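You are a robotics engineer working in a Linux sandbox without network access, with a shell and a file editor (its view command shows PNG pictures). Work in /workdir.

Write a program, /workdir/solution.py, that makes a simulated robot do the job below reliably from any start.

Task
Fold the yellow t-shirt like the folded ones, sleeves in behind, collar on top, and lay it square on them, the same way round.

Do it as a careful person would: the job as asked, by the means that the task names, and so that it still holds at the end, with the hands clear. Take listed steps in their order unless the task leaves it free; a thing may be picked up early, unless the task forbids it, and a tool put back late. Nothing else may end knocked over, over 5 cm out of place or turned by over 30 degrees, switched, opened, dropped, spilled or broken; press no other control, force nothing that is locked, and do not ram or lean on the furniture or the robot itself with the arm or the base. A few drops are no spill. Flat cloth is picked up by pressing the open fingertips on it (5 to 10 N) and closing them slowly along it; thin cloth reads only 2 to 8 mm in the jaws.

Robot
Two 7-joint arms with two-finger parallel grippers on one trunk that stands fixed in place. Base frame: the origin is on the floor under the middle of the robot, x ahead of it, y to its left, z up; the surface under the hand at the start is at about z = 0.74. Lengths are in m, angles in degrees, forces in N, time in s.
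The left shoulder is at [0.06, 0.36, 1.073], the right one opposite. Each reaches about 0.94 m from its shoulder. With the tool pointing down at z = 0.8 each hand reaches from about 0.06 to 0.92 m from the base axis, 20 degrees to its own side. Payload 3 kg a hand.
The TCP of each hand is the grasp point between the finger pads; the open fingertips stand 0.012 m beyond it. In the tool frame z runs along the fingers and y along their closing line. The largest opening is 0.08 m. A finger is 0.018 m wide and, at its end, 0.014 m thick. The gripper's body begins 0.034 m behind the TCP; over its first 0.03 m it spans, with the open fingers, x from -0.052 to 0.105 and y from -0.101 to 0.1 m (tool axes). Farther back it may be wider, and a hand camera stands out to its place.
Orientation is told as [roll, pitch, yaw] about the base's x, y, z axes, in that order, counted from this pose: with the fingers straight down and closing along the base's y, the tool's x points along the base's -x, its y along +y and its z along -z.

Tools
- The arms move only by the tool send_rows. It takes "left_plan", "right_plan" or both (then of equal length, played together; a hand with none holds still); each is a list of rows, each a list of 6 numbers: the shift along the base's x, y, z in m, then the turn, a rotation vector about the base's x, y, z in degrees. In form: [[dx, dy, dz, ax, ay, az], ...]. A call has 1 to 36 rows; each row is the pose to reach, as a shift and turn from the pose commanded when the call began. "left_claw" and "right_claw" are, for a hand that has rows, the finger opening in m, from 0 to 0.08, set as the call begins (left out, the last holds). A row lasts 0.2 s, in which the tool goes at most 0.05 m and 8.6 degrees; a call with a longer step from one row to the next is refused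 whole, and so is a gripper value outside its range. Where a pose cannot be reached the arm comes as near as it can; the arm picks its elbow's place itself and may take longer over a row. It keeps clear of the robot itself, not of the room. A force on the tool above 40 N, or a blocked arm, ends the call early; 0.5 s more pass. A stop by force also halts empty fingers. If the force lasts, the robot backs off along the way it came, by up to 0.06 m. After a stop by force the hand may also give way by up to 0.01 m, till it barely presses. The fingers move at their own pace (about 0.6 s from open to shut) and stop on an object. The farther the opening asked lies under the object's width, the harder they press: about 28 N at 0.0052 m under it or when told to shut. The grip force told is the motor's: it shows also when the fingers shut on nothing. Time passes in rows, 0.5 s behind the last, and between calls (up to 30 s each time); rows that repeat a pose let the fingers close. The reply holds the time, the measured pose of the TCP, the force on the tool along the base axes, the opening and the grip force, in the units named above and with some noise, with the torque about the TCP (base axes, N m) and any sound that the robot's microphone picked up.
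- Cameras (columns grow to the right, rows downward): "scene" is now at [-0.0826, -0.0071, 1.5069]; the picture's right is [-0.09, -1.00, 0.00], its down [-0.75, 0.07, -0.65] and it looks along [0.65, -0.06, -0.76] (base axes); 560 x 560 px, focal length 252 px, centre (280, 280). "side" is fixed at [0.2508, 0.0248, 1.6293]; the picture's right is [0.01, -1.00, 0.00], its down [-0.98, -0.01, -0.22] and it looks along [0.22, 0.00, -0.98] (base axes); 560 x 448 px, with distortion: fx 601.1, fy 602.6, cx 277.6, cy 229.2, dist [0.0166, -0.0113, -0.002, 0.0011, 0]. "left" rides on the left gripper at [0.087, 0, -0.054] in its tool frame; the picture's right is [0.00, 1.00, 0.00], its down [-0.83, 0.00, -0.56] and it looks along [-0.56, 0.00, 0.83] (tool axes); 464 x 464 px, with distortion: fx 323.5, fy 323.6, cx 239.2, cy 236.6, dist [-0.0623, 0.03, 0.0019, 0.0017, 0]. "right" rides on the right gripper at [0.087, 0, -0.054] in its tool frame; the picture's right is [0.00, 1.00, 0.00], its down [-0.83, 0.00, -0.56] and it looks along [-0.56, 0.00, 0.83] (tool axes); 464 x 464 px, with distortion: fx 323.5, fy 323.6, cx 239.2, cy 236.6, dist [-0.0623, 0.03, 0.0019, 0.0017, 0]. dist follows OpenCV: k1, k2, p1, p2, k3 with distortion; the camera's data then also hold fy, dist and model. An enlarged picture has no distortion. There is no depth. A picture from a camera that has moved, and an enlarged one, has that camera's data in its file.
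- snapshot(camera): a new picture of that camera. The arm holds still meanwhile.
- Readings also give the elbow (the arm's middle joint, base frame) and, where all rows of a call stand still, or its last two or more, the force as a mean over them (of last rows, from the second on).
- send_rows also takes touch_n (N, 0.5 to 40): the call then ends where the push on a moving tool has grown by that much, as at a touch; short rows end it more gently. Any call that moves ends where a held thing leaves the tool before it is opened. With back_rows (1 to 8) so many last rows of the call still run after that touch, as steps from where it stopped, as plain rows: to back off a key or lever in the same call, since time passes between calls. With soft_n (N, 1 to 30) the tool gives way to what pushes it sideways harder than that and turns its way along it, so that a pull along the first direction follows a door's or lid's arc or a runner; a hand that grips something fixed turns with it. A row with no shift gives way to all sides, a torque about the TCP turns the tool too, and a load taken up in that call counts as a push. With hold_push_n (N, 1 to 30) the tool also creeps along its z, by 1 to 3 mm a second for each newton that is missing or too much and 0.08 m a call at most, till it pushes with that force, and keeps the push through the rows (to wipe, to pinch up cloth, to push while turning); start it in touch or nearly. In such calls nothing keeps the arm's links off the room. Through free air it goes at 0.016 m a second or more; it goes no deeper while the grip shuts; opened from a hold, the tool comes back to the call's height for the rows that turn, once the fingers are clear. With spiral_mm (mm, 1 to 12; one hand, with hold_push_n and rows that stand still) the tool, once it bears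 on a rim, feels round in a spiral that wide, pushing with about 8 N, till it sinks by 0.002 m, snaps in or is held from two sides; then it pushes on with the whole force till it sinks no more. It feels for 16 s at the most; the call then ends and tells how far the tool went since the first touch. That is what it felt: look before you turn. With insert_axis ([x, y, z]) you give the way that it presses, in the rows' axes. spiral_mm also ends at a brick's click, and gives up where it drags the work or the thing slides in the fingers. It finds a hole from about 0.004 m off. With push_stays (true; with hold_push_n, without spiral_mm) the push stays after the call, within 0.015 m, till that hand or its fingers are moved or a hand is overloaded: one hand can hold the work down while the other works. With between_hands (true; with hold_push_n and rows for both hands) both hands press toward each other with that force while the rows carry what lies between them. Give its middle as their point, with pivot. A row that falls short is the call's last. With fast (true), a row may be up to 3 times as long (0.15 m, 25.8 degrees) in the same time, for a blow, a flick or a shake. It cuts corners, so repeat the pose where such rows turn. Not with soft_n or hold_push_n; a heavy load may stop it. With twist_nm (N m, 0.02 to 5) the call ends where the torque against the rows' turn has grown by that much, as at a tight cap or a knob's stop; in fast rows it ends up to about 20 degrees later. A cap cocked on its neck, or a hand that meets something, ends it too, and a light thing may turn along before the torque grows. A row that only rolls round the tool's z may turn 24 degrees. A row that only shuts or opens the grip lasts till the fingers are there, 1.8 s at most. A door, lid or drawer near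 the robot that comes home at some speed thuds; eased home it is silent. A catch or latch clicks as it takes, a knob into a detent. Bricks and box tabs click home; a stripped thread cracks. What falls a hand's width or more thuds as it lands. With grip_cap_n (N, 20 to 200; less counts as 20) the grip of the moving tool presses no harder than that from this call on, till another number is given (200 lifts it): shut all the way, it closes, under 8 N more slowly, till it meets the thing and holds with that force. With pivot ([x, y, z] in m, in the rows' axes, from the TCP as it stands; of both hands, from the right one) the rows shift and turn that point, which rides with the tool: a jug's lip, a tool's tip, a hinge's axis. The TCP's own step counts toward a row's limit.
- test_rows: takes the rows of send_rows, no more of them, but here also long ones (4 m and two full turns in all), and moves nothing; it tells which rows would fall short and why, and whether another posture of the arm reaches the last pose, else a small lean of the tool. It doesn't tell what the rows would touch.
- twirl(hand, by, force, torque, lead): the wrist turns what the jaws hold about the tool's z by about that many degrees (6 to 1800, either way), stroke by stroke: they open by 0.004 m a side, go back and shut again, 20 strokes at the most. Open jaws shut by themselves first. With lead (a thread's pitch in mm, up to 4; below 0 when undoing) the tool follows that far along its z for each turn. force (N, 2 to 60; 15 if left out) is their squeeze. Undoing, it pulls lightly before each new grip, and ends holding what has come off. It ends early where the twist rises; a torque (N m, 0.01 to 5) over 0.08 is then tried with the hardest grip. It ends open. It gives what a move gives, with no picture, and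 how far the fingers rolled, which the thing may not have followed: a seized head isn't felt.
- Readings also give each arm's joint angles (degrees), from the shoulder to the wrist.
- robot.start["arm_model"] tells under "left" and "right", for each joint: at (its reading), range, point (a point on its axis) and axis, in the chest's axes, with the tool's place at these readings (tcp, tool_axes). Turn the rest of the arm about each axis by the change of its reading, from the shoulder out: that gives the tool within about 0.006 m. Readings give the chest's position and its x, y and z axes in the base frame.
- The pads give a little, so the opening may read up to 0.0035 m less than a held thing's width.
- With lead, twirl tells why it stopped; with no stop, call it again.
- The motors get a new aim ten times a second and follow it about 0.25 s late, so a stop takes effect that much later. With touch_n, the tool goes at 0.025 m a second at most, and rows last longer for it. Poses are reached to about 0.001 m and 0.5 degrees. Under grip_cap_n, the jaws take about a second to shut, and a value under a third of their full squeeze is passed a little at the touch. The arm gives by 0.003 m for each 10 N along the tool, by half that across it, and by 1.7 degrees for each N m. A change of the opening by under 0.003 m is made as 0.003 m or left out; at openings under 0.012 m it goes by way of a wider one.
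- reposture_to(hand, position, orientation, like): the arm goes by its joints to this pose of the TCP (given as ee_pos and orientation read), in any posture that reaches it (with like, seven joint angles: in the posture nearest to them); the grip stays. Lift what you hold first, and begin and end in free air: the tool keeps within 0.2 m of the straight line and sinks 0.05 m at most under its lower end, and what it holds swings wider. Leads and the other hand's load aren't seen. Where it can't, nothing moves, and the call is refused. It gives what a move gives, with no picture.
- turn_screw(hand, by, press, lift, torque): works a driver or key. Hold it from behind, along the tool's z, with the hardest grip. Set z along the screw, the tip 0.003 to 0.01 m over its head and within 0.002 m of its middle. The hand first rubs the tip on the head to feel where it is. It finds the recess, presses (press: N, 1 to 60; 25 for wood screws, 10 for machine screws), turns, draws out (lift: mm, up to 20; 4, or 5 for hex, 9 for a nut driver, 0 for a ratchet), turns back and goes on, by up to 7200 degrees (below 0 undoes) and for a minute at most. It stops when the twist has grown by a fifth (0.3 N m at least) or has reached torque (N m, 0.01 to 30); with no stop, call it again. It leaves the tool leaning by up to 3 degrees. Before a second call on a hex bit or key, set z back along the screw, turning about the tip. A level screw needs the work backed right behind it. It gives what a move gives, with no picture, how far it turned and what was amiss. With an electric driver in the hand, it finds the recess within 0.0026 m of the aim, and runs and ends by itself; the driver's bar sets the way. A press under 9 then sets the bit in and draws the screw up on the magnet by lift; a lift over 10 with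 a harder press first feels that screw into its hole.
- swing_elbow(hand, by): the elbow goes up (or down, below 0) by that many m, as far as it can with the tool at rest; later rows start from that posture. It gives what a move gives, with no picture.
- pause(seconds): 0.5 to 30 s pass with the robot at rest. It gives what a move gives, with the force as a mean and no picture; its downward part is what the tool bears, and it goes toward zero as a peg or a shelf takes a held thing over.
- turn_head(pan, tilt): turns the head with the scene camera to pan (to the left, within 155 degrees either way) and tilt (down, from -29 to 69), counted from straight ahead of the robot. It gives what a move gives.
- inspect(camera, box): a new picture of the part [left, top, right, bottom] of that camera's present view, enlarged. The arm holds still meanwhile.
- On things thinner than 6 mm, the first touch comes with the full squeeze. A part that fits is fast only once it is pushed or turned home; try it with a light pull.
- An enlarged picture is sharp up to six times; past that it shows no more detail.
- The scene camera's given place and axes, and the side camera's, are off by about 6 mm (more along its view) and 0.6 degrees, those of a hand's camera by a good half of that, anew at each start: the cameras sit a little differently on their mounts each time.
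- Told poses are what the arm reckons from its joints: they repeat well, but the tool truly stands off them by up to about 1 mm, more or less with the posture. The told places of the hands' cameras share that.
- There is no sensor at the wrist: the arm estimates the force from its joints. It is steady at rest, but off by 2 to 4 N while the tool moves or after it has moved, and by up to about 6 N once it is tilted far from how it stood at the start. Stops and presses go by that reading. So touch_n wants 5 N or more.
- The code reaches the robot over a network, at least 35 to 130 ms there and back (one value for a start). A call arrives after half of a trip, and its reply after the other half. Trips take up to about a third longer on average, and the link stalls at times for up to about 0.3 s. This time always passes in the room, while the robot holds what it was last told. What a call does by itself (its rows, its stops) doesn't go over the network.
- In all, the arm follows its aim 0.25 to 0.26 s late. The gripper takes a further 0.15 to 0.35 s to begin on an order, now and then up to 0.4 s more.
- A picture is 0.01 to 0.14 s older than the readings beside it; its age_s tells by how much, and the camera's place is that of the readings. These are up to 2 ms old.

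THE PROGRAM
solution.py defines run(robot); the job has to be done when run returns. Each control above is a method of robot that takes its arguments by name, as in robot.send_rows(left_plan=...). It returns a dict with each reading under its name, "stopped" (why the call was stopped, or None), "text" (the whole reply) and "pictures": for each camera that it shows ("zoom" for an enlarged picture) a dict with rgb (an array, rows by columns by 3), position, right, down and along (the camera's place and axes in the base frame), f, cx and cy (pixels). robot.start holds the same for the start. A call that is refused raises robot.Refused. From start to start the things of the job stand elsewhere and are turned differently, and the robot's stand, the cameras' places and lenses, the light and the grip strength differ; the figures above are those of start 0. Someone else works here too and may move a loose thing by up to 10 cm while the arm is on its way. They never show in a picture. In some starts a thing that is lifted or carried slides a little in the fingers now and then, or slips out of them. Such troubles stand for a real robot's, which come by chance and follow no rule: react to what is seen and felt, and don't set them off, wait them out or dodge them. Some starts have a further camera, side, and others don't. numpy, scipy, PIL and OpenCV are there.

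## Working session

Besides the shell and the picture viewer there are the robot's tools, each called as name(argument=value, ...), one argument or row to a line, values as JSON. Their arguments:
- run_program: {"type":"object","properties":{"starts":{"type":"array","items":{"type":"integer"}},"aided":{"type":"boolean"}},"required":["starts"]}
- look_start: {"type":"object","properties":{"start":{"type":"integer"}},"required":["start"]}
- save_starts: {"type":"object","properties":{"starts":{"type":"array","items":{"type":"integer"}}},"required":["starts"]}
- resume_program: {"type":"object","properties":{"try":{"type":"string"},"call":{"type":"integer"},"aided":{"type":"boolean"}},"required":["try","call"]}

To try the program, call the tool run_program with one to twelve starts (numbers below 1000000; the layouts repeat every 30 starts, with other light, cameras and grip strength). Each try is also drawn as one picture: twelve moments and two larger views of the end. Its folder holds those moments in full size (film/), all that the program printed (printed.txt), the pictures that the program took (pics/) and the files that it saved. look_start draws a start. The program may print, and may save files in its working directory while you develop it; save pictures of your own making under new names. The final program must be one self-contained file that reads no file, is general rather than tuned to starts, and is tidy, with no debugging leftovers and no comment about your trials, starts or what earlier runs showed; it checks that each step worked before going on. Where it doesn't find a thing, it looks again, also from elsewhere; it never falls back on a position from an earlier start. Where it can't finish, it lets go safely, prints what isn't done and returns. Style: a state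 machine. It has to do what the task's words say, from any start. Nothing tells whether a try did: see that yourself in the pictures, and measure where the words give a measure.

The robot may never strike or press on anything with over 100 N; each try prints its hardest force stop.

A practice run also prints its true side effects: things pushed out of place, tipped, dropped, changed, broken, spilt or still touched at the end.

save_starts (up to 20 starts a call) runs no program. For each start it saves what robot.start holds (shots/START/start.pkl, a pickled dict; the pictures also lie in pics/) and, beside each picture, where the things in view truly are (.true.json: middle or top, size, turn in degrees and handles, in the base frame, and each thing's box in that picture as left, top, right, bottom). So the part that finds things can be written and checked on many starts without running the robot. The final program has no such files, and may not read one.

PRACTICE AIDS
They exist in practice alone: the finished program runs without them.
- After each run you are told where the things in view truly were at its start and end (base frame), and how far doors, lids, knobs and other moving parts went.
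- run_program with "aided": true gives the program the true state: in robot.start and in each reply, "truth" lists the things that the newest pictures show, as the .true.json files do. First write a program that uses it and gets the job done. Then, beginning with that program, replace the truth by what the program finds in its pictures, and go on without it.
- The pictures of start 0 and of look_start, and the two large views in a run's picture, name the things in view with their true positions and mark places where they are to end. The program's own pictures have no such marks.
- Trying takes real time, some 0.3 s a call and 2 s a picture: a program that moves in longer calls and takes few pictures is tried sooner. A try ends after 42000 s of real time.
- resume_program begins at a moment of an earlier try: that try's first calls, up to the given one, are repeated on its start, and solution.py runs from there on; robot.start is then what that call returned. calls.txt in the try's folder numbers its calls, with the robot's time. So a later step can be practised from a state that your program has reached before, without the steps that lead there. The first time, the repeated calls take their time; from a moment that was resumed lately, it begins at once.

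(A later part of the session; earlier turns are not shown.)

run_program(
  starts=[300,301,302,303,304,305,306,307,308,309,325,326],
)

```text
start 300: the program ran to its end; ended at 267 s after 167 calls; force stops 0; side effects: none; picture: runs/058_start300/film.png
truly, at the start (base frame, m): yellow t-shirt middle [0.536, -0.012, 0.742], its own corners (two of the hem, then the upper outer ends) [[0.277, -0.13, 0.742], [0.341, 0.196, 0.742], [0.698, 0.213, 0.743], [0.6, -0.282, 0.743]], the middle of its top edge [0.735, -0.051, 0.742], 100% lying open; folded white t-shirt middle [0.462, -0.406, 0.771], turned -108.0 degrees; folded red t-shirt middle [0.471, -0.405, 0.75], turned -110.0 degrees
truly, at the end (base frame, m): yellow t-shirt middle [0.454, -0.389, 0.794], its own corners (two of the hem, then the upper outer ends) [[0.542, -0.387, 0.792], [0.531, -0.406, 0.79], [0.516, -0.34, 0.804], [0.442, -0.33, 0.791]], the middle of its top edge [0.561, -0.416, 0.783], 26% lying open; folded white t-shirt middle [0.462, -0.406, 0.771], turned -108.0 degrees; folded red t-shirt middle [0.471, -0.405, 0.75], turned -110.0 degrees
Not done: the folded shirt does not lie square on the pile.

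start 301: the simulator could not run this start; take another

start 302: the program ran to its end; ended at 241 s after 153 calls; force stops 0; side effects: none; picture: runs/058_start302/film.png
truly, at the start (base frame, m): yellow t-shirt middle [0.563, -0.078, 0.742], its own corners (two of the hem, then the upper outer ends) [[0.335, -0.248, 0.742], [0.329, 0.084, 0.742], [0.674, 0.176, 0.743], [0.682, -0.328, 0.743]], the middle of its top edge [0.766, -0.074, 0.742], 100% lying open; folded white t-shirt middle [0.464, -0.439, 0.771], turned -81.0 degrees; folded red t-shirt middle [0.475, -0.427, 0.75], turned -83.0 degrees
truly, at the end (base frame, m): yellow t-shirt middle [0.439, -0.454, 0.793], its own corners (two of the hem, then the upper outer ends) [[0.52, -0.405, 0.794], [0.525, -0.444, 0.796], [0.489, -0.483, 0.792], [0.403, -0.375, 0.79]], the middle of its top edge [0.54, -0.428, 0.783], 28% lying open; folded white t-shirt middle [0.464, -0.439, 0.771], turned -81.0 degrees; folded red t-shirt middle [0.475, -0.427, 0.75], turned -83.0 degrees
Not done: the folded shirt does not lie square on the pile.

start 303: the program ran to its end; ended at 252 s after 162 calls; force stops 0; side effects: none; picture: runs/058_start303/film.png
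truly, at the start (base frame, m): yellow t-shirt middle [0.562, -0.081, 0.742], its own corners (two of the hem, then the upper outer ends) [[0.357, -0.28, 0.742], [0.309, 0.05, 0.742], [0.639, 0.185, 0.743], [0.713, -0.314, 0.743]], the middle of its top edge [0.763, -0.051, 0.742], 100% lying open; folded white t-shirt middle [0.558, -0.566, 0.771], turned -108.0 degrees; folded red t-shirt middle [0.567, -0.564, 0.75], turned -110.0 degrees
truly, at the end (base frame, m): yellow t-shirt middle [0.549, -0.566, 0.794], its own corners (two of the hem, then the upper outer ends) [[0.648, -0.572, 0.787], [0.625, -0.637, 0.79], [0.592, -0.539, 0.804], [0.567, -0.492, 0.788]], the middle of its top edge [0.631, -0.609, 0.783], 26% lying open; folded white t-shirt middle [0.558, -0.566, 0.771], turned -108.0 degrees; folded red t-shirt middle [0.567, -0.564, 0.75], turned -110.0 degrees
The shirt lies folded on the pile.

start 304: the program ran to its end; ended at 256 s after 158 calls; force stops 0; side effects: none; picture: runs/058_start304/film.png
truly, at the start (base frame, m): yellow t-shirt middle [0.538, -0.033, 0.742], its own corners (two of the hem, then the upper outer ends) [[0.324, -0.222, 0.742], [0.291, 0.11, 0.742], [0.628, 0.229, 0.743], [0.677, -0.273, 0.743]], the middle of its top edge [0.74, -0.014, 0.742], 100% lying open; folded white t-shirt middle [0.496, -0.504, 0.771], turned -117.0 degrees; folded red t-shirt middle [0.505, -0.5, 0.75], turned -119.0 degrees
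truly, at the end (base frame, m): yellow t-shirt middle [0.479, -0.486, 0.794], its own corners (two of the hem, then the upper outer ends) [[0.573, -0.502, 0.794], [0.548, -0.537, 0.791], [0.522, -0.454, 0.804], [0.498, -0.405, 0.777]], the middle of its top edge [0.582, -0.52, 0.783], 26% lying open; folded white t-shirt middle [0.496, -0.504, 0.771], turned -117.0 degrees; folded red t-shirt middle [0.505, -0.5, 0.75], turned -119.0 degrees
The shirt lies folded on the pile.

start 305: the program ran to its end; ended at 236 s after 150 calls; force stops 0; side effects: none; picture: runs/058_start305/film.png
truly, at the start (base frame, m): yellow t-shirt middle [0.508, -0.012, 0.742], its own corners (two of the hem, then the upper outer ends) [[0.256, -0.145, 0.742], [0.301, 0.185, 0.742], [0.656, 0.223, 0.743], [0.588, -0.277, 0.743]], the middle of its top edge [0.709, -0.039, 0.742], 100% lying open; folded white t-shirt middle [0.454, -0.435, 0.771], turned -79.0 degrees; folded red t-shirt middle [0.465, -0.423, 0.75], turned -82.0 degrees
truly, at the end (base frame, m): yellow t-shirt middle [0.441, -0.432, 0.793], its own corners (two of the hem, then the upper outer ends) [[0.525, -0.392, 0.791], [0.532, -0.433, 0.791], [0.473, -0.386, 0.804], [0.409, -0.352, 0.791]], the middle of its top edge [0.547, -0.414, 0.783], 28% lying open; folded white t-shirt middle [0.454, -0.435, 0.771], turned -79.0 degrees; folded red t-shirt middle [0.465, -0.423, 0.75], turned -82.0 degrees
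The shirt lies folded on the pile.

start 306: the program ran to its end; ended at 242 s after 161 calls; force stops 0; side effects: none; picture: runs/058_start306/film.png
truly, at the start (base frame, m): yellow t-shirt middle [0.515, -0.051, 0.742], its own corners (two of the hem, then the upper outer ends) [[0.303, -0.242, 0.742], [0.267, 0.089, 0.742], [0.601, 0.212, 0.743], [0.657, -0.289, 0.743]], the middle of its top edge [0.717, -0.029, 0.742], 100% lying open; folded white t-shirt middle [0.462, -0.502, 0.771], turned -62.0 degrees; folded red t-shirt middle [0.469, -0.497, 0.75], turned -65.0 degrees
truly, at the end (base frame, m): yellow t-shirt middle [0.451, -0.502, 0.795], its own corners (two of the hem, then the upper outer ends) [[0.505, -0.421, 0.794], [0.548, -0.481, 0.789], [0.448, -0.453, 0.805], [0.389, -0.46, 0.782]], the middle of its top edge [0.546, -0.437, 0.789], 27% lying open; folded white t-shirt middle [0.462, -0.502, 0.771], turned -62.0 degrees; folded red t-shirt middle [0.469, -0.497, 0.75], turned -65.0 degrees
The shirt lies folded on the pile.

start 307: the program ran to its end; ended at 242 s after 158 calls; force stops 0; side effects: none; picture: runs/058_start307/film.png
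truly, at the start (base frame, m): yellow t-shirt middle [0.546, -0.055, 0.742], its own corners (two of the hem, then the upper outer ends) [[0.317, -0.225, 0.742], [0.312, 0.108, 0.742], [0.657, 0.199, 0.743], [0.665, -0.305, 0.743]], the middle of its top edge [0.749, -0.052, 0.742], 100% lying open; folded white t-shirt middle [0.418, -0.55, 0.771], turned -74.0 degrees
truly, at the end (base frame, m): yellow t-shirt middle [0.405, -0.542, 0.794], its own corners (two of the hem, then the upper outer ends) [[0.487, -0.516, 0.795], [0.498, -0.535, 0.792], [0.412, -0.47, 0.801], [0.38, -0.48, 0.792]], the middle of its top edge [0.509, -0.52, 0.784], 26% lying open; folded white t-shirt middle [0.418, -0.55, 0.771], turned -74.0 degrees; folded red t-shirt middle [0.427, -0.539, 0.75], turned -77.0 degrees
The shirt lies folded on the pile.

start 308: the program ran to its end; ended at 255 s after 159 calls; force stops 0; side effects: none; picture: runs/058_start308/film.png
truly, at the start (base frame, m): yellow t-shirt middle [0.536, -0.117, 0.742], its own corners (two of the hem, then the upper outer ends) [[0.329, -0.313, 0.742], [0.284, 0.017, 0.742], [0.616, 0.149, 0.743], [0.684, -0.352, 0.743]], the middle of its top edge [0.737, -0.09, 0.742], 100% lying open; folded white t-shirt middle [0.462, -0.554, 0.771], turned -104.0 degrees; folded red t-shirt middle [0.472, -0.555, 0.75], turned -106.0 degrees
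truly, at the end (base frame, m): yellow t-shirt middle [0.441, -0.542, 0.794], its own corners (two of the hem, then the upper outer ends) [[0.527, -0.548, 0.799], [0.523, -0.586, 0.791], [0.477, -0.498, 0.807], [0.424, -0.481, 0.791]], the middle of its top edge [0.545, -0.57, 0.783], 26% lying open; folded white t-shirt middle [0.462, -0.554, 0.771], turned -104.0 degrees; folded red t-shirt middle [0.472, -0.555, 0.75], turned -106.0 degrees
The shirt lies folded on the pile.

start 309: the program ran to its end; ended at 217 s after 149 calls; force stops 0; side effects: none; picture: runs/058_start309/film.png
truly, at the start (base frame, m): yellow t-shirt middle [0.549, 0.029, 0.742], its own corners (two of the hem, then the upper outer ends) [[0.356, -0.182, 0.742], [0.288, 0.144, 0.742], [0.61, 0.299, 0.743], [0.71, -0.194, 0.742]], the middle of its top edge [0.748, 0.07, 0.742], 100% lying open; folded white t-shirt middle [0.528, -0.529, 0.771], turned -85.0 degrees; folded red t-shirt middle [0.54, -0.521, 0.75], turned -87.0 degrees
truly, at the end (base frame, m): yellow t-shirt middle [0.515, -0.53, 0.794], its own corners (two of the hem, then the upper outer ends) [[0.613, -0.501, 0.787], [0.602, -0.533, 0.785], [0.514, -0.575, 0.791], [0.477, -0.461, 0.791]], the middle of its top edge [0.616, -0.522, 0.784], 26% lying open; folded white t-shirt middle [0.528, -0.529, 0.771], turned -85.0 degrees; folded red t-shirt middle [0.54, -0.521, 0.75], turned -87.0 degrees
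The shirt lies folded on the pile.

start 325: the program ran to its end; ended at 262 s after 172 calls; force stops 0; side effects: none; picture: runs/058_start325/film.png
truly, at the start (base frame, m): yellow t-shirt middle [0.57, 0.04, 0.742], its own corners (two of the hem, then the upper outer ends) [[0.419, -0.202, 0.742], [0.292, 0.106, 0.742], [0.58, 0.317, 0.743], [0.772, -0.15, 0.743]], the middle of its top edge [0.757, 0.117, 0.742], 100% lying open; folded white t-shirt middle [0.5, -0.508, 0.771], turned -77.0 degrees; folded red t-shirt middle [0.51, -0.495, 0.75], turned -80.0 degrees
truly, at the end (base frame, m): yellow t-shirt middle [0.489, -0.506, 0.793], its own corners (two of the hem, then the upper outer ends) [[0.577, -0.48, 0.793], [0.578, -0.496, 0.796], [0.515, -0.439, 0.802], [0.449, -0.443, 0.789]], the middle of its top edge [0.596, -0.485, 0.784], 27% lying open; folded white t-shirt middle [0.5, -0.508, 0.771], turned -77.0 degrees; folded red t-shirt middle [0.51, -0.495, 0.75], turned -80.0 degrees
The shirt lies folded on the pile.

start 326: the program ran to its end; ended at 245 s after 154 calls; force stops 0; side effects: none; picture: runs/058_start326/film.png
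truly, at the start (base frame, m): yellow t-shirt middle [0.556, -0.01, 0.742], its own corners (two of the hem, then the upper outer ends) [[0.388, -0.24, 0.742], [0.284, 0.076, 0.742], [0.584, 0.264, 0.741], [0.743, -0.214, 0.742]], the middle of its top edge [0.749, 0.053, 0.742], 100% lying open; folded white t-shirt middle [0.545, -0.472, 0.771], turned -117.0 degrees; folded red t-shirt middle [0.554, -0.468, 0.75], turned -119.0 degrees
truly, at the end (base frame, m): yellow t-shirt middle [0.541, -0.472, 0.795], its own corners (two of the hem, then the upper outer ends) [[0.636, -0.514, 0.794], [0.588, -0.517, 0.791], [0.606, -0.44, 0.802], [0.558, -0.419, 0.791]], the middle of its top edge [0.639, -0.518, 0.795], 25% lying open; folded white t-shirt middle [0.545, -0.472, 0.771], turned -117.0 degrees; folded red t-shirt middle [0.554, -0.468, 0.75], turned -119.0 degrees
The shirt lies folded on the pile.
```

```bash
cd /workdir; python3 dev/judge.py 058
```

```text
300 size 233x178 pile 227x185 mid [-2. 11.] turn 5.9 corners 27 box [-9. 10.  7. 12.] out 4 Not done: th
301 not measured IndexError('list index out of range') 
302 size 230x191 pile 225x184 mid [-14. -11.] turn 6.4 corners 27 box [-18. -21.  -5.   1.] out 2 Not done: th
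303 size 224x191 pile 227x185 mid [ 2. -7.] turn -1.9 corners 14 box [  3. -11.   2.  -3.] out 1 The shirt li
304 size 223x188 pile 222x182 mid [-6.  9.] turn 6.5 corners 24 box [-6. -2.  1. 17.] out 4 The shirt li
305 size 218x196 pile 222x181 mid [-2.  2.] turn 0.7 corners 11 box [ 0. -5. -2. 11.] out 1 The shirt li
306 size 228x190 pile 227x186 mid [3. 4.] turn 4.6 corners 15 box [-0.  1.  9. 12.] out 2 The shirt li
307 size 222x180 pile 224x183 mid [ 3. 10.] turn 2.2 corners 16 box [ 2. 11.  2. 11.] out 2 The shirt li
308 size 220x182 pile 223x182 mid [-8.  4.] turn 0.8 corners 11 box [-8.  4. -9.  4.] out 1 The shirt li
309 size 209x184 pile 219x179 mid [-1.  0.] turn 1.7 corners 9 box [ 2. -2. -3.  5.] out 2 The shirt li
325 size 223x183 pile 222x181 mid [2. 3.] turn 0.1 corners 4 box [ 1. -0.  4.  5.] out 2 The shirt li
326 size 208x171 pile 218x179 mid [ 5. -4.] turn -1.7 corners 13 box [ 8. -1.  2. -8.] out 3 The shirt li
```

View /workdir/pics/m.png

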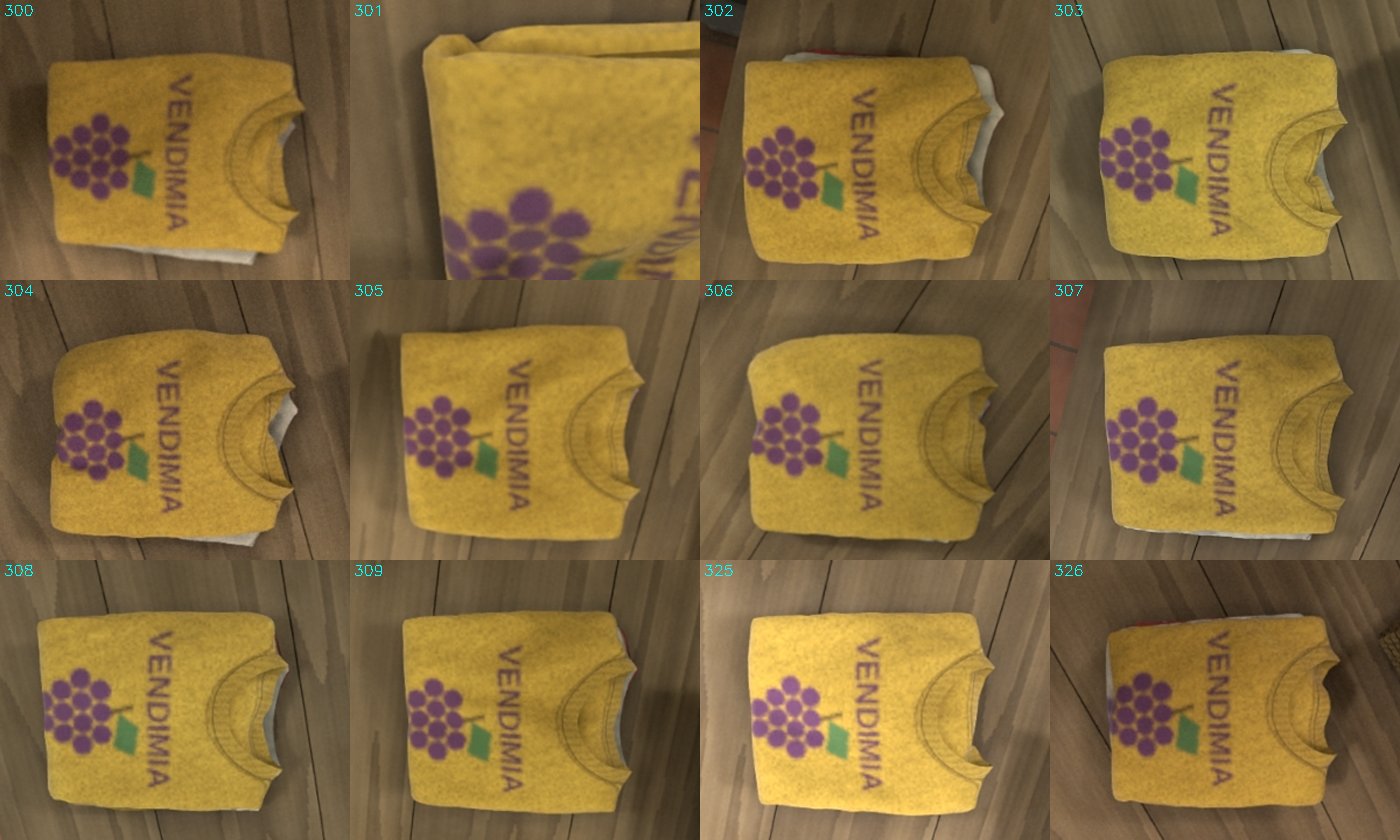

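```bash
cd /workdir; ls -la runs/058_start301 | head; tail -4 runs/058_start301/calls.txt; cat runs/058_start301/printed.txt; ls -la --time-style=full-iso runs/058_start301/pics | tail -3; ls -la --time-style=full-iso runs/058_start30[023]/printed.txt; cp solution.py dev/final_058.bak
```

```text
total 84
drwxr-xr-x   4 agent agent  4096 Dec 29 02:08 .
drwxr-xr-x 257 agent agent 12288 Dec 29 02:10 ..
drwxr-xr-x   2 agent agent  4096 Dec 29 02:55 .link
drwxr-xr-x   2 agent agent  4096 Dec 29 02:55 pics
-rw-r--r--   1 agent agent     0 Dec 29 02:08 printed.txt
-rw-r--r--   1 agent agent 58190 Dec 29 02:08 solution.py
-rw-r--r-- 1 agent agent 268550 1970-01-01 00:00:00.000000000 +0000 117_right.png
-rw-r--r-- 1 agent agent    204 1970-01-01 00:00:00.000000000 +0000 124_zoom.json
-rw-r--r-- 1 agent agent 355552 1970-01-01 00:00:00.000000000 +0000 124_zoom.png
-rw-r--r-- 1 agent agent 60 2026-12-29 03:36:04.098781885 +0000 runs/058_start300/printed.txt
-rw-r--r-- 1 agent agent 60 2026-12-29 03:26:19.802760530 +0000 runs/058_start302/printed.txt
-rw-r--r-- 1 agent agent 35 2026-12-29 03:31:41.191687865 +0000 runs/058_start303/printed.txttail: cannot open 'runs/058_start301/calls.txt' for reading: No such file or directory
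```

```bash
cd /workdir && ls && ls dev && cat mk.sh && wc -l solution.py dev/core.py dev/pile.py dev/job.py
```

```text
dev
mk.sh
pics
runs
shots
solution.py
start0
_r.py
act.py
core.py
core_027.bak
core_031.bak
core_042.bak
core_047.bak
core_057.bak
e1.py
e10.py
e11.py
e12.py
e13.py
e2.py
e3.py
e4.py
e5.py
e6.py
e7.py
e8.py
e9.py
elb.py
final_058.bak
fold.py
geo.py
grip.py
grip2.py
grip3.py
grip4.py
hang.py
harness.py
job.py
job_027.bak
job_031.bak
job_042.bak
job_047.bak
job_057.bak
judge.py
lib.py
main.py
mock.py
mont.py
old
pick.py
pile.py
pile_057.bak
r1.py
r10.py
r11.py
r12.py
r13.py
r2.py
r3.py
r4.py
r5.py
r6.py
r7.py
r8.py
r9.py
rv.sh
seq.py
shots.py
sides.py
steps.py
sum.sh
sv.py
t1.py
t10.py
t11.py
t12.py
t13.py
t14.py
t2.py
t3.py
t4.py
t5.py
t6.py
t7.py
t8.py
t9.py
tops.py
util.py
var13.py
#!/bin/bash
if [ "$1" = final ]; then cat dev/core.py dev/pile.py dev/job.py dev/main.py > solution.py
else cat dev/core.py dev/pile.py dev/job.py dev/harness.py dev/$1.py > solution.py; fi
python3 -m pyflakes solution.py 2>/dev/null || python3 -c "import ast;ast.parse(open('solution.py').read())"
  1160 solution.py
   489 dev/core.py
   106 dev/pile.py
   561 dev/job.py
  2316 total
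```

```bash
cd /workdir && cat dev/job.py
```

```text
# ---------------------------------------------------------------- handling cloth

class Pinch:
    """A pinch across the cloth's edge, at a point where the edge faces a compass direction.

    The outer fingertip covers the edge by a little, or stands a little off it; the inner
    one comes down on the anchor, the point of the cloth that then stays with the hand.
    """

    def __init__(self, at, outward, yaw, opening, cover):
        self.at, self.outward, self.yaw = np.array(at, float), outward, yaw
        self.opening, self.cover = opening, cover

    def anchor(self):
        return self.at - heading(self.outward) * (self.cover + self.opening)

    def pose(self, z, aside=0.0):
        middle = self.at - heading(self.outward) * (self.cover + self.opening / 2)
        return pose(middle - aside * heading(self.yaw), z, self.yaw)

    def arc(self, hinge, slack, landing, spread=0.0, tilt=0.0):
        """Poses that turn the pinched cloth over a hinge, whose u points to the pinch."""
        reach, along = hinge.local(self.anchor())
        reach = max(reach, 0.01)
        lead = hinge.local(self.pose(0)[0][:2]) - [slack + reach, along]
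        twist = wrap(self.outward - hinge.angle)
        poses = []
        for part in np.arange(1, 15) / 14:
            cos, sin = np.cos(np.pi * part), np.sin(np.pi * part)
            xy = hinge.world([slack + reach * cos, along] + lead * max(0.0, 1 - 2 * part))
            place, turn = pose(xy, TABLE + TIP + 0.002 + 0.7 * reach * sin + landing * part,
                               self.yaw - twist * (1 - cos), spread * min(1.0, 2 * part), self.yaw)
            poses.append((place, leaning(tilt * part ** 2, hinge.angle) * turn))
        return poses


class Hands:
    """Pinching, turning over, laying and flattening cloth."""

    def __init__(self, rig):
        self.rig = rig

    def aim(self, pinches, outline, z, folded=False):
        """Hover over the pinches and correct each by its hand's camera; tells the mean correction."""
        hover, aside = (0.085, 0.02) if folded else (0.065, 0.0)
        self.rig.go({hand: pinch.pose(z + TIP + hover, aside) for hand, pinch in pinches.items()},
                    claws={hand: pinch.opening for hand, pinch in pinches.items()})
        shifts = []
        for hand, pinch in pinches.items():
            picture = self.rig.hand_picture(hand, calibrate=True)
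            shift, agreement = shift_between(outline, picture, pinch.at, z, folded)
            shifts.append(shift)
            if agreement < 0.92 or np.abs(shift).max() > 0.04 or np.linalg.norm(shift - shifts[0]) > 0.03:
                raise Trouble("the shirt does not lie where it was seen")
            pinch.at += shift
        return np.mean(shifts, 0)

    def press(self, hands, force, least=-np.inf):
        """Lower the fingertips with this force until they bear on something, and push with no less than least."""
        rig = self.rig
        for _ in range(3):
            heights = {hand: rig.place(hand)[2] for hand in hands}
            rig.stay(hands, 7, hold_push_n=force)
            if all(heights[hand] - rig.place(hand)[2] < 0.022 and rig.push(hand) > least for hand in hands):
                return

    def pinch(self, pinches, z, folded=False):
        """Press the open fingertips on the cloth and shut them, till each hand holds as much as it should.

        A hand that gets too little tries farther in; one that stalls on a wad tries a smaller bite.
        """
        rig, waiting, thickness = self.rig, dict(pinches), THICK if folded else THIN
        for tries_left in (2, 1, 0):
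            rig.follow({hand: [pinch.pose(z + TIP + 0.03), pinch.pose(z + TIP + 0.003)]
                        for hand, pinch in waiting.items()})
            force = FIRM_PRESS + float(np.clip(max(map(rig.push, waiting)), 0, 2)) if folded else PRESS
            self.press(waiting, force, force - 1.5 if folded else -np.inf)
            rig.stay(waiting, 2, claw=0, hold_push_n=force)
            waiting = {hand: pinch for hand, pinch in waiting.items()
                       if rig.bulk(hand) <= thickness[0] or rig.gap(hand) >= thickness[1]}
            if not waiting:
                return
            stalled = [hand for hand in waiting if rig.gap(hand) >= thickness[1]]
            rig.follow({hand: 3 * [rig.raised(hand, 0.003)] for hand in waiting})
            if not tries_left:
                break
            for hand, pinch in waiting.items():
                if hand in stalled:
                    pinch.opening -= 0.004
                else:
                    pinch.cover += 0.005
                rig.stay([hand], 1, claw=pinch.opening)
            rig.go({hand: rig.raised(hand, 0.03) for hand in waiting})
        if not all(rig.holds(hand) for hand in pinches):
            raise Trouble("the cloth could not be pinched")

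    def turn_over(self, pinches, hinge, arcs, opening=0.02, sweep=0.05, lean=0.0, per_call=MOST_ROWS):
        """Carry the pinches along their arcs, let go and stroke the cloth's ends flat.

        If the cloth slips out of a hand on the way up it is laid back, else the other hand takes it over.
        """
        rig = self.rig
        first = {hand: rig.raised(hand, 0.004) for hand in arcs}
        if not rig.follow(arcs, within=0.025, per_call=per_call):
            hand = max(arcs, key=rig.holds)
            passed = int(np.argmin([np.linalg.norm(place - rig.place(hand)) for place, _ in arcs[hand]]))
            if passed < len(arcs[hand]) / 2:
                rig.follow({hand: arc[:passed][::-1] + [first[hand]] for hand, arc in arcs.items()}, within=0.025)
                self.release({hand: (first[hand], pinch.outward) for hand, pinch in pinches.items()}, 0.02, 0.035)
                raise Trouble("the cloth was not carried over")
            if not rig.follow({hand: arc[passed:] for hand, arc in arcs.items()}, within=0.025, per_call=per_call):
                raise Trouble("the cloth was not carried over")
        self.release({hand: (arcs[hand][-1], 2 * hinge.angle + 180 - pinch.outward)
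                      for hand, pinch in pinches.items()}, opening, sweep, lean, per_call)
        self.withdraw()

    def release(self, ends, opening, sweep=0.0, lean=0.0, per_call=MOST_ROWS):
        """Open the fingers a little, stroke each pinched edge flat and lift off, away from the trunk.

        Each stroke goes from a pose toward a compass direction, the fingertips swinging ahead by lean.
        """
        rig = self.rig
        rig.stay(ends, 1, claw=opening)
        rig.follow({hand: [(place + [*heading(way) * far, up], leaning(lean, way) * turn)
                           for far, up in ((sweep / 4, 0), (sweep, 0), (sweep + 0.012, 0.025))]
                    for hand, ((place, turn), way) in ends.items()}, stride=0.02, within=0.025, per_call=per_call)
        ahead = np.clip(0.35 - max(rig.place(hand)[0] for hand in ends), 0, 0.04)
        rig.follow({hand: [rig.raised(hand, place[2] + 0.06 - rig.place(hand)[2], ahead)]
                    for hand, ((place, _), _) in ends.items()}, stride=0.03, within=0.025, per_call=per_call)

    def pull(self, pinches, distance):
        """Slide the cloth over the table by its pinched edge."""
        paths = {hand: [pose(pinch.pose(0)[0][:2] + heading(pinch.outward) * distance * part,
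                             TABLE + TIP + 0.014, pinch.yaw) for part in (0.2, 1)] for hand, pinch in pinches.items()}
        if not self.rig.follow(paths, stride=0.02, within=0.025):
            raise Trouble("the shirt was not pulled nearer")
        self.release({hand: (paths[hand][-1], pinch.outward) for hand, pinch in pinches.items()}, 0.02, 0.035)
        self.withdraw()

    def carry(self, frame, length):
        """Take the hanging shirt over the collar end of its place; tells whether it got there."""
        rig = self.rig
        start, over = rig.place("right"), frame.world((length / 2 - BOW, 0))
        first, last = rig.now["right_orientation"][2], wrap(frame.angle - 90)
        path = [pose(start[:2] + (over - start[:2]) * part, start[2], first + (last - first) * part)
                for part in (0.25, 0.5, 0.75, 1, 1)]
        return rig.follow({"right": path}, stride=0.03) and rig.holds("right")

    def lay(self, frame, length, z):
        """Draw the hanging shirt back over its place, so that it lies down from the collar on, and let go."""
        rig, yaw = self.rig, frame.angle - 90
        first, high = length / 2 - BOW, length - CARRY_BITE + 0.015
        last, low = CARRY_BITE - GATHERED - length / 2, 0.03
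        curve = [(first + (last + 0.024 - first) * np.sin(angle), low + (high - low) * np.cos(angle))
                 for angle in np.linspace(0, np.pi / 2, 7)]
        path = [roomy_pose(frame.world((u, 0)), z + TIP + height, yaw) for u, height in curve + [(last, low)]]
        if not rig.follow({"right": path}, stride=0.02):
            raise Trouble("the folded shirt was not laid down")
        self.release({"right": (path[-1], frame.angle + 180)}, 0.024)

    def spread(self, packet, z):
        """Smooth lengthwise creases out of a folded shirt by opening the fingers on it."""
        rig, yaw = self.rig, packet.frame.angle
        for u in (0.0, 0.25):
            xy = packet.frame.world((u * packet.length, 0))
            above = roomy_pose(xy, z + TIP + 0.08, yaw)
            rig.go({"right": above}, claws={"right": 0.035})
            rig.go({"right": roomy_pose(xy, z + TIP + 0.04, yaw)})
            self.press(["right"], PRESS)
            rig.stay(["right"], 2, claw=WIDE_OPEN)
            rig.go({"right": above})

    def draw_out(self, frame, distance, z):
        """Open a pleat: set the fingertips on a folded shirt at a frame, and draw them along its u."""
        rig, yaw = self.rig, (frame.angle + 135) % 180 - 135
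        rig.follow({"right": [roomy_pose(frame.origin, z + TIP + height, yaw) for height in (0.08, 0.04)]},
                   claws={"right": 0.04})
        self.press(["right"], PRESS)
        rig.follow({"right": [(rig.place("right") + [*heading(frame.angle) * distance, 0], rig.turn("right"))]},
                   stride=0.005)
        rig.go({"right": rig.raised("right", 0.05)})

    def pat(self, packet, z):
        """Flatten a folded shirt with the open fingertips, row by row from its fold to its collar."""
        rig, path = self.rig, []
        for row, u in enumerate((-0.43, -0.19, 0.05, 0.3)):
            for side in (1, -1) if row % 2 else (-1, 1):
                xy = packet.frame.world((u * packet.length, side * ((packet.width - WIDE_OPEN) / 2 - 0.023)))
                above, onto = (roomy_pose(xy, z + TIP + height, packet.frame.angle) for height in (0.075, 0.042))
                rig.follow({"right": path + [above, onto]}, claws={"right": WIDE_OPEN})
                self.press(["right"], PAT)
                path = [above]
        rig.follow({"right": path})

    def let_go(self, z):
        """Put down what the hands hold, on a surface at about this height, and take them clear."""
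        rig = self.rig
        holding = [hand for hand in HANDS if rig.holds(hand)]
        if holding:
            rig.follow({hand: [rig.raised(hand, min(0.0, z + TIP + 0.04 - rig.place(hand)[2]))] for hand in holding},
                       stride=0.02)
        rig.stay(HANDS, 1, claw=0.03)
        rig.follow({hand: [rig.raised(hand, max(0.0, z + TIP + 0.09 - rig.place(hand)[2]))] for hand in HANDS})
        self.withdraw()

    def withdraw(self):
        """Each hand to its own side, low under the other arm and not too near the trunk, and then to its park."""
        rig, paths = self.rig, {}
        ahead = 0.5 - max(rig.place(hand)[0] for hand in HANDS)
        if ahead > 0.05:
            rig.follow({hand: [rig.raised(hand, 0.04, ahead)] for hand in HANDS}, within=0.025, per_call=2)
        for hand in HANDS:
            place = rig.place(hand)
            if SIDE[hand] * place[1] < 0.22 or place[0] < 0.37:
                aside = pose((max(place[0], 0.4), SIDE[hand] * max(0.25, SIDE[hand] * place[1])),
                             max(place[2], 0.86 if place[0] < 0.45 else 0.9))
                paths[hand] = [(place + 0.7 * (aside[0] - place), rig.turn(hand)), aside]
        if "left" in paths:
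            rig.raise_left_elbow()
        if paths:
            rig.follow(paths)
        rig.park()


# ---------------------------------------------------------------- the job

class Job:
    """The state machine: each state does one step and returns the next state, or None at the end.

    After any trouble the hands let go, and the job goes on from its checkpoint: the state that
    looks afresh at how far the work has come.
    """

    def __init__(self, robot):
        self.rig = Rig(robot)
        self.hands = Hands(self.rig)
        self.checkpoint, self.visits, self.undone = self.find_pile, Counter(), "the shirt is not folded"
        self.pile = self.pile_z = self.pile_view = None
        self.shirt = self.outline = self.hinge = self.packet = self.collar = None
        self.folds, self.too_far, self.print_widths = {}, 0.0, []

    def run(self):
        state, reason = self.checkpoint, "a step had no effect"
        while state is not None:
            self.visits[state.__name__] += 1
            if self.visits[state.__name__] > MOST_VISITS:
                self.undone += f" ({reason})"
                break
            try:
                state = state()
            except (Trouble, self.rig.robot.Refused, ValueError, ArithmeticError, cv2.error) as trouble:
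                reason, state = str(trouble), self.recover
        self.hands.let_go(self.surface(self.rig.place("right")[:2]))
        print(f"Not done: {self.undone}." if self.undone else "The shirt lies folded on the pile.")

    def recover(self):
        self.hands.let_go(self.surface(self.rig.place("right")[:2]))
        return self.checkpoint

    # -- looking

    def on_pile(self, xy):
        return self.pile is not None and np.linalg.norm(xy - self.pile.frame.origin) < 0.2

    def surface(self, xy):
        return self.pile_z if self.on_pile(xy) else TABLE

    def survey_pile(self):
        """Search the table for the pile with the right hand's camera, and measure it."""
        places = [(0.5, -0.47), (0.5, -0.7), (0.5, -0.25)]
        for place in places if self.pile is None else [self.pile.frame.origin] + places:
            for _ in range(3):
                picture = self.rig.look_down(place, 1.27, -90)
                if any(self.measure_pile(rough.frame) for rough in pale_shirts(picture, TABLE + 0.03)):
                    return
                cut = [outline for outline, whole in pale_patches(picture, TABLE + 0.03) if not whole]
                if not cut:
                    break
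                place = area_and_middle(cut[0])[1]
        raise Trouble("the pile of folded shirts was not found")

    def measure_pile(self, rough):
        """Two views of the pile; its rim's height is where they agree."""
        pictures = [self.rig.look_down(rough.world((u, 0)), 1.15, rough.angle - 90) for u in (-0.08, 0.08)]
        z = TABLE + 0.03
        for _ in range(2):
            seen = [pale_shirts(picture, z) for picture in pictures]
            if not all(seen):
                return False
            views = [min(piles, key=lambda pile: np.linalg.norm(pile.frame.origin - rough.origin)) for piles in seen]
            slopes = [(picture["position"][:2] - view.frame.origin) / (picture["position"][2] - z)
                      for picture, view in zip(pictures, views)]
            apart, closing = views[0].frame.origin - views[1].frame.origin, slopes[1] - slopes[0]
            z += float(apart @ closing / (closing @ closing))
        turn = wrap(views[1].frame.angle - views[0].frame.angle)
        if abs(turn) > 4 or np.linalg.norm(apart) > 0.008 or not TABLE + 0.01 < z < TABLE + 0.15:
            return False
        self.pile, self.pile_z = views[0], z
        self.pile.frame = Frame((views[0].frame.origin + views[1].frame.origin) / 2, views[0].frame.angle + turn / 2)
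        return True

    def outlines(self):
        """The yellow shirt's outline, from one viewpoint after another."""
        rig, z = self.rig, TABLE + CLOTH
        rig.park()
        for pan in (None, 0, -30, 30):
            outline = yellow_outline(rig.head_picture(pan), z)
            if outline is not None:
                closer = yellow_outline(rig.head_zoom(outline), z)
                yield outline if closer is None else closer
        for y in (0.0, -0.3):
            outline = yellow_outline(rig.look_down((0.53, y), 1.4, 0), z)
            rig.park()
            if outline is not None:
                yield outline
        raise Trouble("the yellow shirt was not seen lying as it should")

    def from_above(self, xy, height, yaw, z):
        """The right hand's picture of the yellow shirt from above, and its outline at height z."""
        picture = self.rig.look_down(xy, TABLE + height, yaw)
        outline = yellow_outline(picture, z)
        if outline is None:
            raise Trouble("the shirt does not lie where it was seen")
        return picture, outline

    def see_packet(self, xy):
        """Measure the folded shirt from above; gives the picture."""
        height, z, least = (0.41, self.pile_z + 0.022, 0.02) if self.on_pile(xy) else (0.38, TABLE + 0.012, 0.05)
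        picture, outline = self.from_above(xy, height, (self.collar + 90) % 180 - 180, z)
        self.packet = Folded(hull(outline), self.collar)
        self.collar = self.packet.frame.angle
        if self.packet.fill < 0.8 or not self.packet.shows_front(picture, z, least):
            raise Trouble("the shirt does not lie folded with its front on top")
        self.print_widths.append(self.packet.print_width(picture, z))
        return picture

    def front_covered(self):
        return self.print_widths[-1] < 0.88 * self.print_widths[0]

    # -- folding

    def find_pile(self):
        self.survey_pile()
        return self.find_shirt

    def find_shirt(self):
        self.checkpoint = self.find_shirt
        for self.outline in self.outlines():
            self.shirt = Shirt(self.outline)
            if self.shirt.is_open():
                return self.fold_side

    def out_of_reach(self, pinches):
        """Whether the shirt has to come nearer for these pinches; notes by how much."""
        self.too_far = max(np.linalg.norm(pinch.pose(0)[0][:2] - SHOULDER[hand]) - REACH
                           for hand, pinch in pinches.items())
        return self.too_far > 0

    def pull_nearer(self):
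        """Both hands draw the shirt toward the robot by its hem."""
        self.outline = next(self.outlines())
        self.shirt.locate(self.outline, self.folds)
        frame = self.shirt.frame
        points = frame.local(self.outline)
        pinches = {hand: Pinch(frame.world((0, side * max(0.07, side * edge(points, 1, side, 0.02, 0.08) - 0.03))),
                               frame.angle + 180, frame.angle - side * 90, SIDE_BITE, -0.002)
                   for hand, side in SIDE.items()}
        self.hands.aim(pinches, self.outline, TABLE + CLOTH)
        self.hands.pinch(pinches, TABLE + 2 * CLOTH)
        self.hands.pull(pinches, 1.2 * self.too_far + 0.015)
        return self.checkpoint

    def side_hinge(self, side, shift=0.0):
        """The line along which a side is folded in, so that the shirt gets as wide as the pile."""
        frame = self.shirt.frame
        return Frame(frame.world((0, side * (self.pile.width / 2 + 0.001))) + shift,
                     frame.angle + side * (90 + bearing([self.shirt.length, 0.007])))

    def fold_side(self):
        """Both hands turn one side over the back, by the hem's corner and by the cuff."""
        shirt, frame = self.shirt, self.shirt.frame
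        side = -1 if 1 in self.folds else 1
        far, near = HANDS[::side]
        seam = shirt.seam[side]
        facing = frame.angle + bearing(side * np.array([-seam[1], seam[0]]))
        pinches = {near: Pinch(frame.world((0.022, shirt.body[side])), frame.angle + side * 90, frame.angle,
                               SIDE_BITE, -0.002),
                   far: Pinch(frame.world(shirt.cuff[side] + 0.026 * seam), facing, facing - side * 90,
                              SIDE_BITE, -0.002)}
        if self.out_of_reach(pinches):
            return self.pull_nearer
        hinge = self.side_hinge(side, self.hands.aim(pinches, self.outline, TABLE + CLOTH))
        self.hands.pinch(pinches, TABLE + CLOTH)
        landing = {near: 0.012, far: 0.017 if self.folds else 0.012}
        self.folds[side], self.checkpoint = side * self.pile.width / 2, self.check_side
        self.hands.turn_over(pinches, hinge, {hand: pinch.arc(hinge, 0.015, landing[hand])
                                              for hand, pinch in pinches.items()})
        return self.check_side

    def check_side(self):
        side = list(self.folds)[-1]
        earlier = {other: line for other, line in self.folds.items() if other != side}
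        self.outline = next(self.outlines())
        fit = self.shirt.locate(self.outline, earlier)
        if fit > 0.92 and fit > self.shirt.locate(self.outline, self.folds):
            self.folds = earlier
            return self.check_side if earlier else self.find_shirt
        fit = self.shirt.locate(self.outline, self.folds)
        self.hinge = self.side_hinge(side)
        if self.hinge.local(self.outline)[:, 0].max() > 0.03 and self.visits["tuck"] < 4:
            return self.tuck
        if fit < 0.75:
            raise Trouble("a side was not folded in")
        return self.fold_half if len(self.folds) == 2 else self.fold_side

    def tuck(self):
        """One hand turns over what still lies beyond the last fold's line."""
        hinge = self.hinge
        at = self.outline[np.argmax(hinge.local(self.outline)[:, 0])]
        hand = "left" if at[1] > 0 else "right"
        yaw = min(wrap(hinge.angle + np.array([90, -90])), key=lambda yaw: abs(yaw + 45 * SIDE[hand]))
        pinches = {hand: Pinch(at, hinge.angle, yaw, SIDE_BITE, 0.002)}
        hinge = Frame(hinge.origin + self.hands.aim(pinches, self.outline, TABLE + CLOTH), hinge.angle)
        self.hands.pinch(pinches, TABLE + 2 * CLOTH)
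        self.hands.turn_over(pinches, hinge, {hand: pinches[hand].arc(hinge, 0.015, 0.022)})
        return self.checkpoint

    def fold_half(self):
        """Both hands turn the collar end over the hem, by the shoulders."""
        frame, length, z = self.shirt.frame, self.shirt.length, TABLE + 2 * CLOTH
        outline = self.from_above(area_and_middle(self.outline)[1], 0.44, frame.angle - 90, z)[1]
        self.rig.park()
        points = frame.local(outline)
        hem, top = (np.mean([edge(points, 1, side, u, u + 0.06) for side in (1, -1)]) for u in (0.03, length - 0.12))
        frame = frame.moved((0, hem), bearing([length - 0.15, top - hem]))
        frame = frame.moved((edge(frame.local(outline), 0, -1, -0.07, 0.07), 0))
        points = frame.local(outline)
        length = points[:, 0].max()
        pinches = {}
        for hand, side in SIDE.items():
            v = edge(points, 1, side, length - 0.08, length - 0.04) - side * 0.009
            pinches[hand] = Pinch(frame.world((edge(points, 0, 1, v - 0.007, v + 0.007), v)), frame.angle,
                                  frame.angle - side * 90, SHOULDER_BITE, -0.003)
        if np.linalg.norm(pinches["left"].at - pinches["right"].at) < 0.135:
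            raise Trouble("the shirt is too narrow for both hands")
        if self.out_of_reach(pinches):
            return self.pull_nearer
        shift = self.hands.aim(pinches, outline, z)
        hinge = self.hinge = Frame(frame.world(((length - 0.012 - OVERHANG) / 2, 0)) + shift, frame.angle)
        self.hands.pinch(pinches, z)
        self.checkpoint, self.collar = self.check_half, wrap(frame.angle + 180)
        self.hands.turn_over(pinches, hinge, {hand: pinch.arc(hinge, 0.014, 0.028, spread=12, tilt=15)
                                              for hand, pinch in pinches.items()}, 0.024, 0.055, lean=20, per_call=1)
        return self.check_half

    def check_half(self):
        self.outline = next(self.outlines())
        if self.shirt.locate(self.outline, self.folds) > 0.88:
            self.checkpoint = self.check_side
            return self.check_side
        if np.ptp(self.hinge.local(self.outline)[:, 0]) > 0.63 * self.shirt.length:
            if self.hinge.local(self.outline)[:, 0].max() > 0.05 and self.visits["tuck"] < MOST_VISITS:
                return self.tuck
            raise Trouble("the shirt was not folded in half")
        return self.find_packet

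    # -- laying on the pile

    def find_packet(self):
        self.checkpoint, self.undone = self.find_packet, "the folded shirt is not on the pile"
        self.see_packet(area_and_middle(hull(next(self.outlines())))[1])
        return self.smooth if self.on_pile(self.packet.frame.origin) else self.confirm_pile

    def confirm_pile(self):
        """Measure the pile anew, and note how the head camera shows it."""
        self.survey_pile()
        self.rig.park()
        self.pile_view = self.rig.head_zoom(self.pile.outline), self.pile.frame
        return self.pick_up

    def pick_up(self):
        """The right hand takes all layers at the middle of the fold and lifts till the shirt hangs."""
        rig, packet = self.rig, self.packet
        z = self.surface(packet.frame.origin) + (0.026 if self.on_pile(packet.frame.origin) else 0.014)
        pinch = Pinch(packet.frame.world((-packet.length / 2, 0)), packet.frame.angle + 180,
                      wrap(packet.frame.angle - 90), CARRY_BITE, -0.004)
        rig.park()
        self.hands.aim({"right": pinch}, packet.outline, z, folded=True)
        self.hands.pinch({"right": pinch}, z, folded=True)
        hang = packet.length - CARRY_BITE + 0.014
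        start, way = rig.place("right")[:2], heading(packet.frame.angle) * hang
        lift = [pose(start + 0.4 * way, z + 0.7 * hang, pinch.yaw),
                pose(start + 0.6 * way, self.pile_z + TIP + hang + 0.08, pinch.yaw)]
        if not rig.follow({"right": lift}, stride=0.03) or not rig.holds("right"):
            raise Trouble("the folded shirt was not lifted")
        return self.carry

    def carry(self):
        """Over to the pile, and after it if it has been moved meanwhile."""
        rig, packet = self.rig, self.packet
        if not self.hands.carry(self.pile.frame, packet.length):
            self.collar = wrap(rig.now["right_orientation"][2] + 90)
            if rig.holds("right") and self.hands.carry(packet.frame, packet.length):
                self.hands.lay(packet.frame, packet.length, self.surface(packet.frame.origin))
                self.collar = packet.frame.angle
            raise Trouble("the folded shirt was not carried to the pile")
        self.collar = self.pile.frame.angle
        now = track(*self.pile_view, rig.head_zoom(self.pile.outline), self.pile_z)
        if np.linalg.norm(now.origin - self.pile.frame.origin) > 0.01 or abs(wrap(now.angle - self.collar)) > 5:
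            self.pile.frame = now
            return self.carry
        return self.lay_down

    def lay_down(self):
        self.hands.lay(self.pile.frame, self.packet.length, self.pile_z)
        self.see_packet(self.pile.frame.origin)
        return self.smooth

    def widen(self):
        """If the shirt's collar half is narrower than the pile, draw out the side that falls shorter."""
        pile, frame = self.pile, self.packet.frame
        edges = {side: edge(frame.local(self.packet.outline), 1, side, 0.02, 0.08) for side in (1, -1)}
        short = {side: pile.width / 2 - side * pile.frame.local(frame.world((0.05, v)))[1] for side, v in edges.items()}
        side = max(short, key=short.get)
        if short[side] > 0.01 and sum(short.values()) > 0.005:
            self.hands.draw_out(frame.moved((0.045, edges[side] - side * 0.018), side * 90),
                                min(short[side] + 0.005, 0.035), self.pile_z)
            self.see_packet(frame.origin)

    def smooth(self):
        """Take the pleats out of the laid shirt, and lay it once more if it came down amiss."""
        self.widen()
        self.hands.spread(self.packet, self.pile_z)
        self.see_packet(self.packet.frame.origin)
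        self.widen()
        if self.front_covered():
            return self.smooth if self.visits["smooth"] < 3 else self.flatten
        amiss = self.packet.off(self.pile) > TOLERANCE + 0.005
        return self.pick_up if amiss and self.visits["lay_down"] < 3 else self.flatten

    def flatten(self):
        """Stroke out the hump that the fingers left at the fold, then pat the whole shirt down."""
        fold = self.packet.frame.moved((-self.packet.length / 2, 0), 180)
        short = self.pile.length / 2 + self.pile.frame.local(fold.origin)[0]
        self.hands.draw_out(fold.moved((-0.035, 0)), float(np.clip(short + 0.016, 0.018, 0.032)), self.pile_z)
        self.hands.pat(self.packet, self.pile_z)
        return self.check_pile

    def check_pile(self):
        picture = self.see_packet(self.packet.frame.origin)
        packet, pile = self.packet, self.pile
        if self.front_covered():
            self.undone = "a pleat or a sleeve lies over the folded shirt's front"
        elif np.abs(packet.size() - pile.size()).max() > TOLERANCE or packet.sticks_out() > STICKING_OUT:
            self.undone = "the shirt is not folded as neatly as those on the pile"
        elif packet.off(pile) > TOLERANCE or packet.leaves_bare(picture, self.pile_z):
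            self.undone = "the folded shirt does not lie square on the pile"
        else:
            self.undone = None
```

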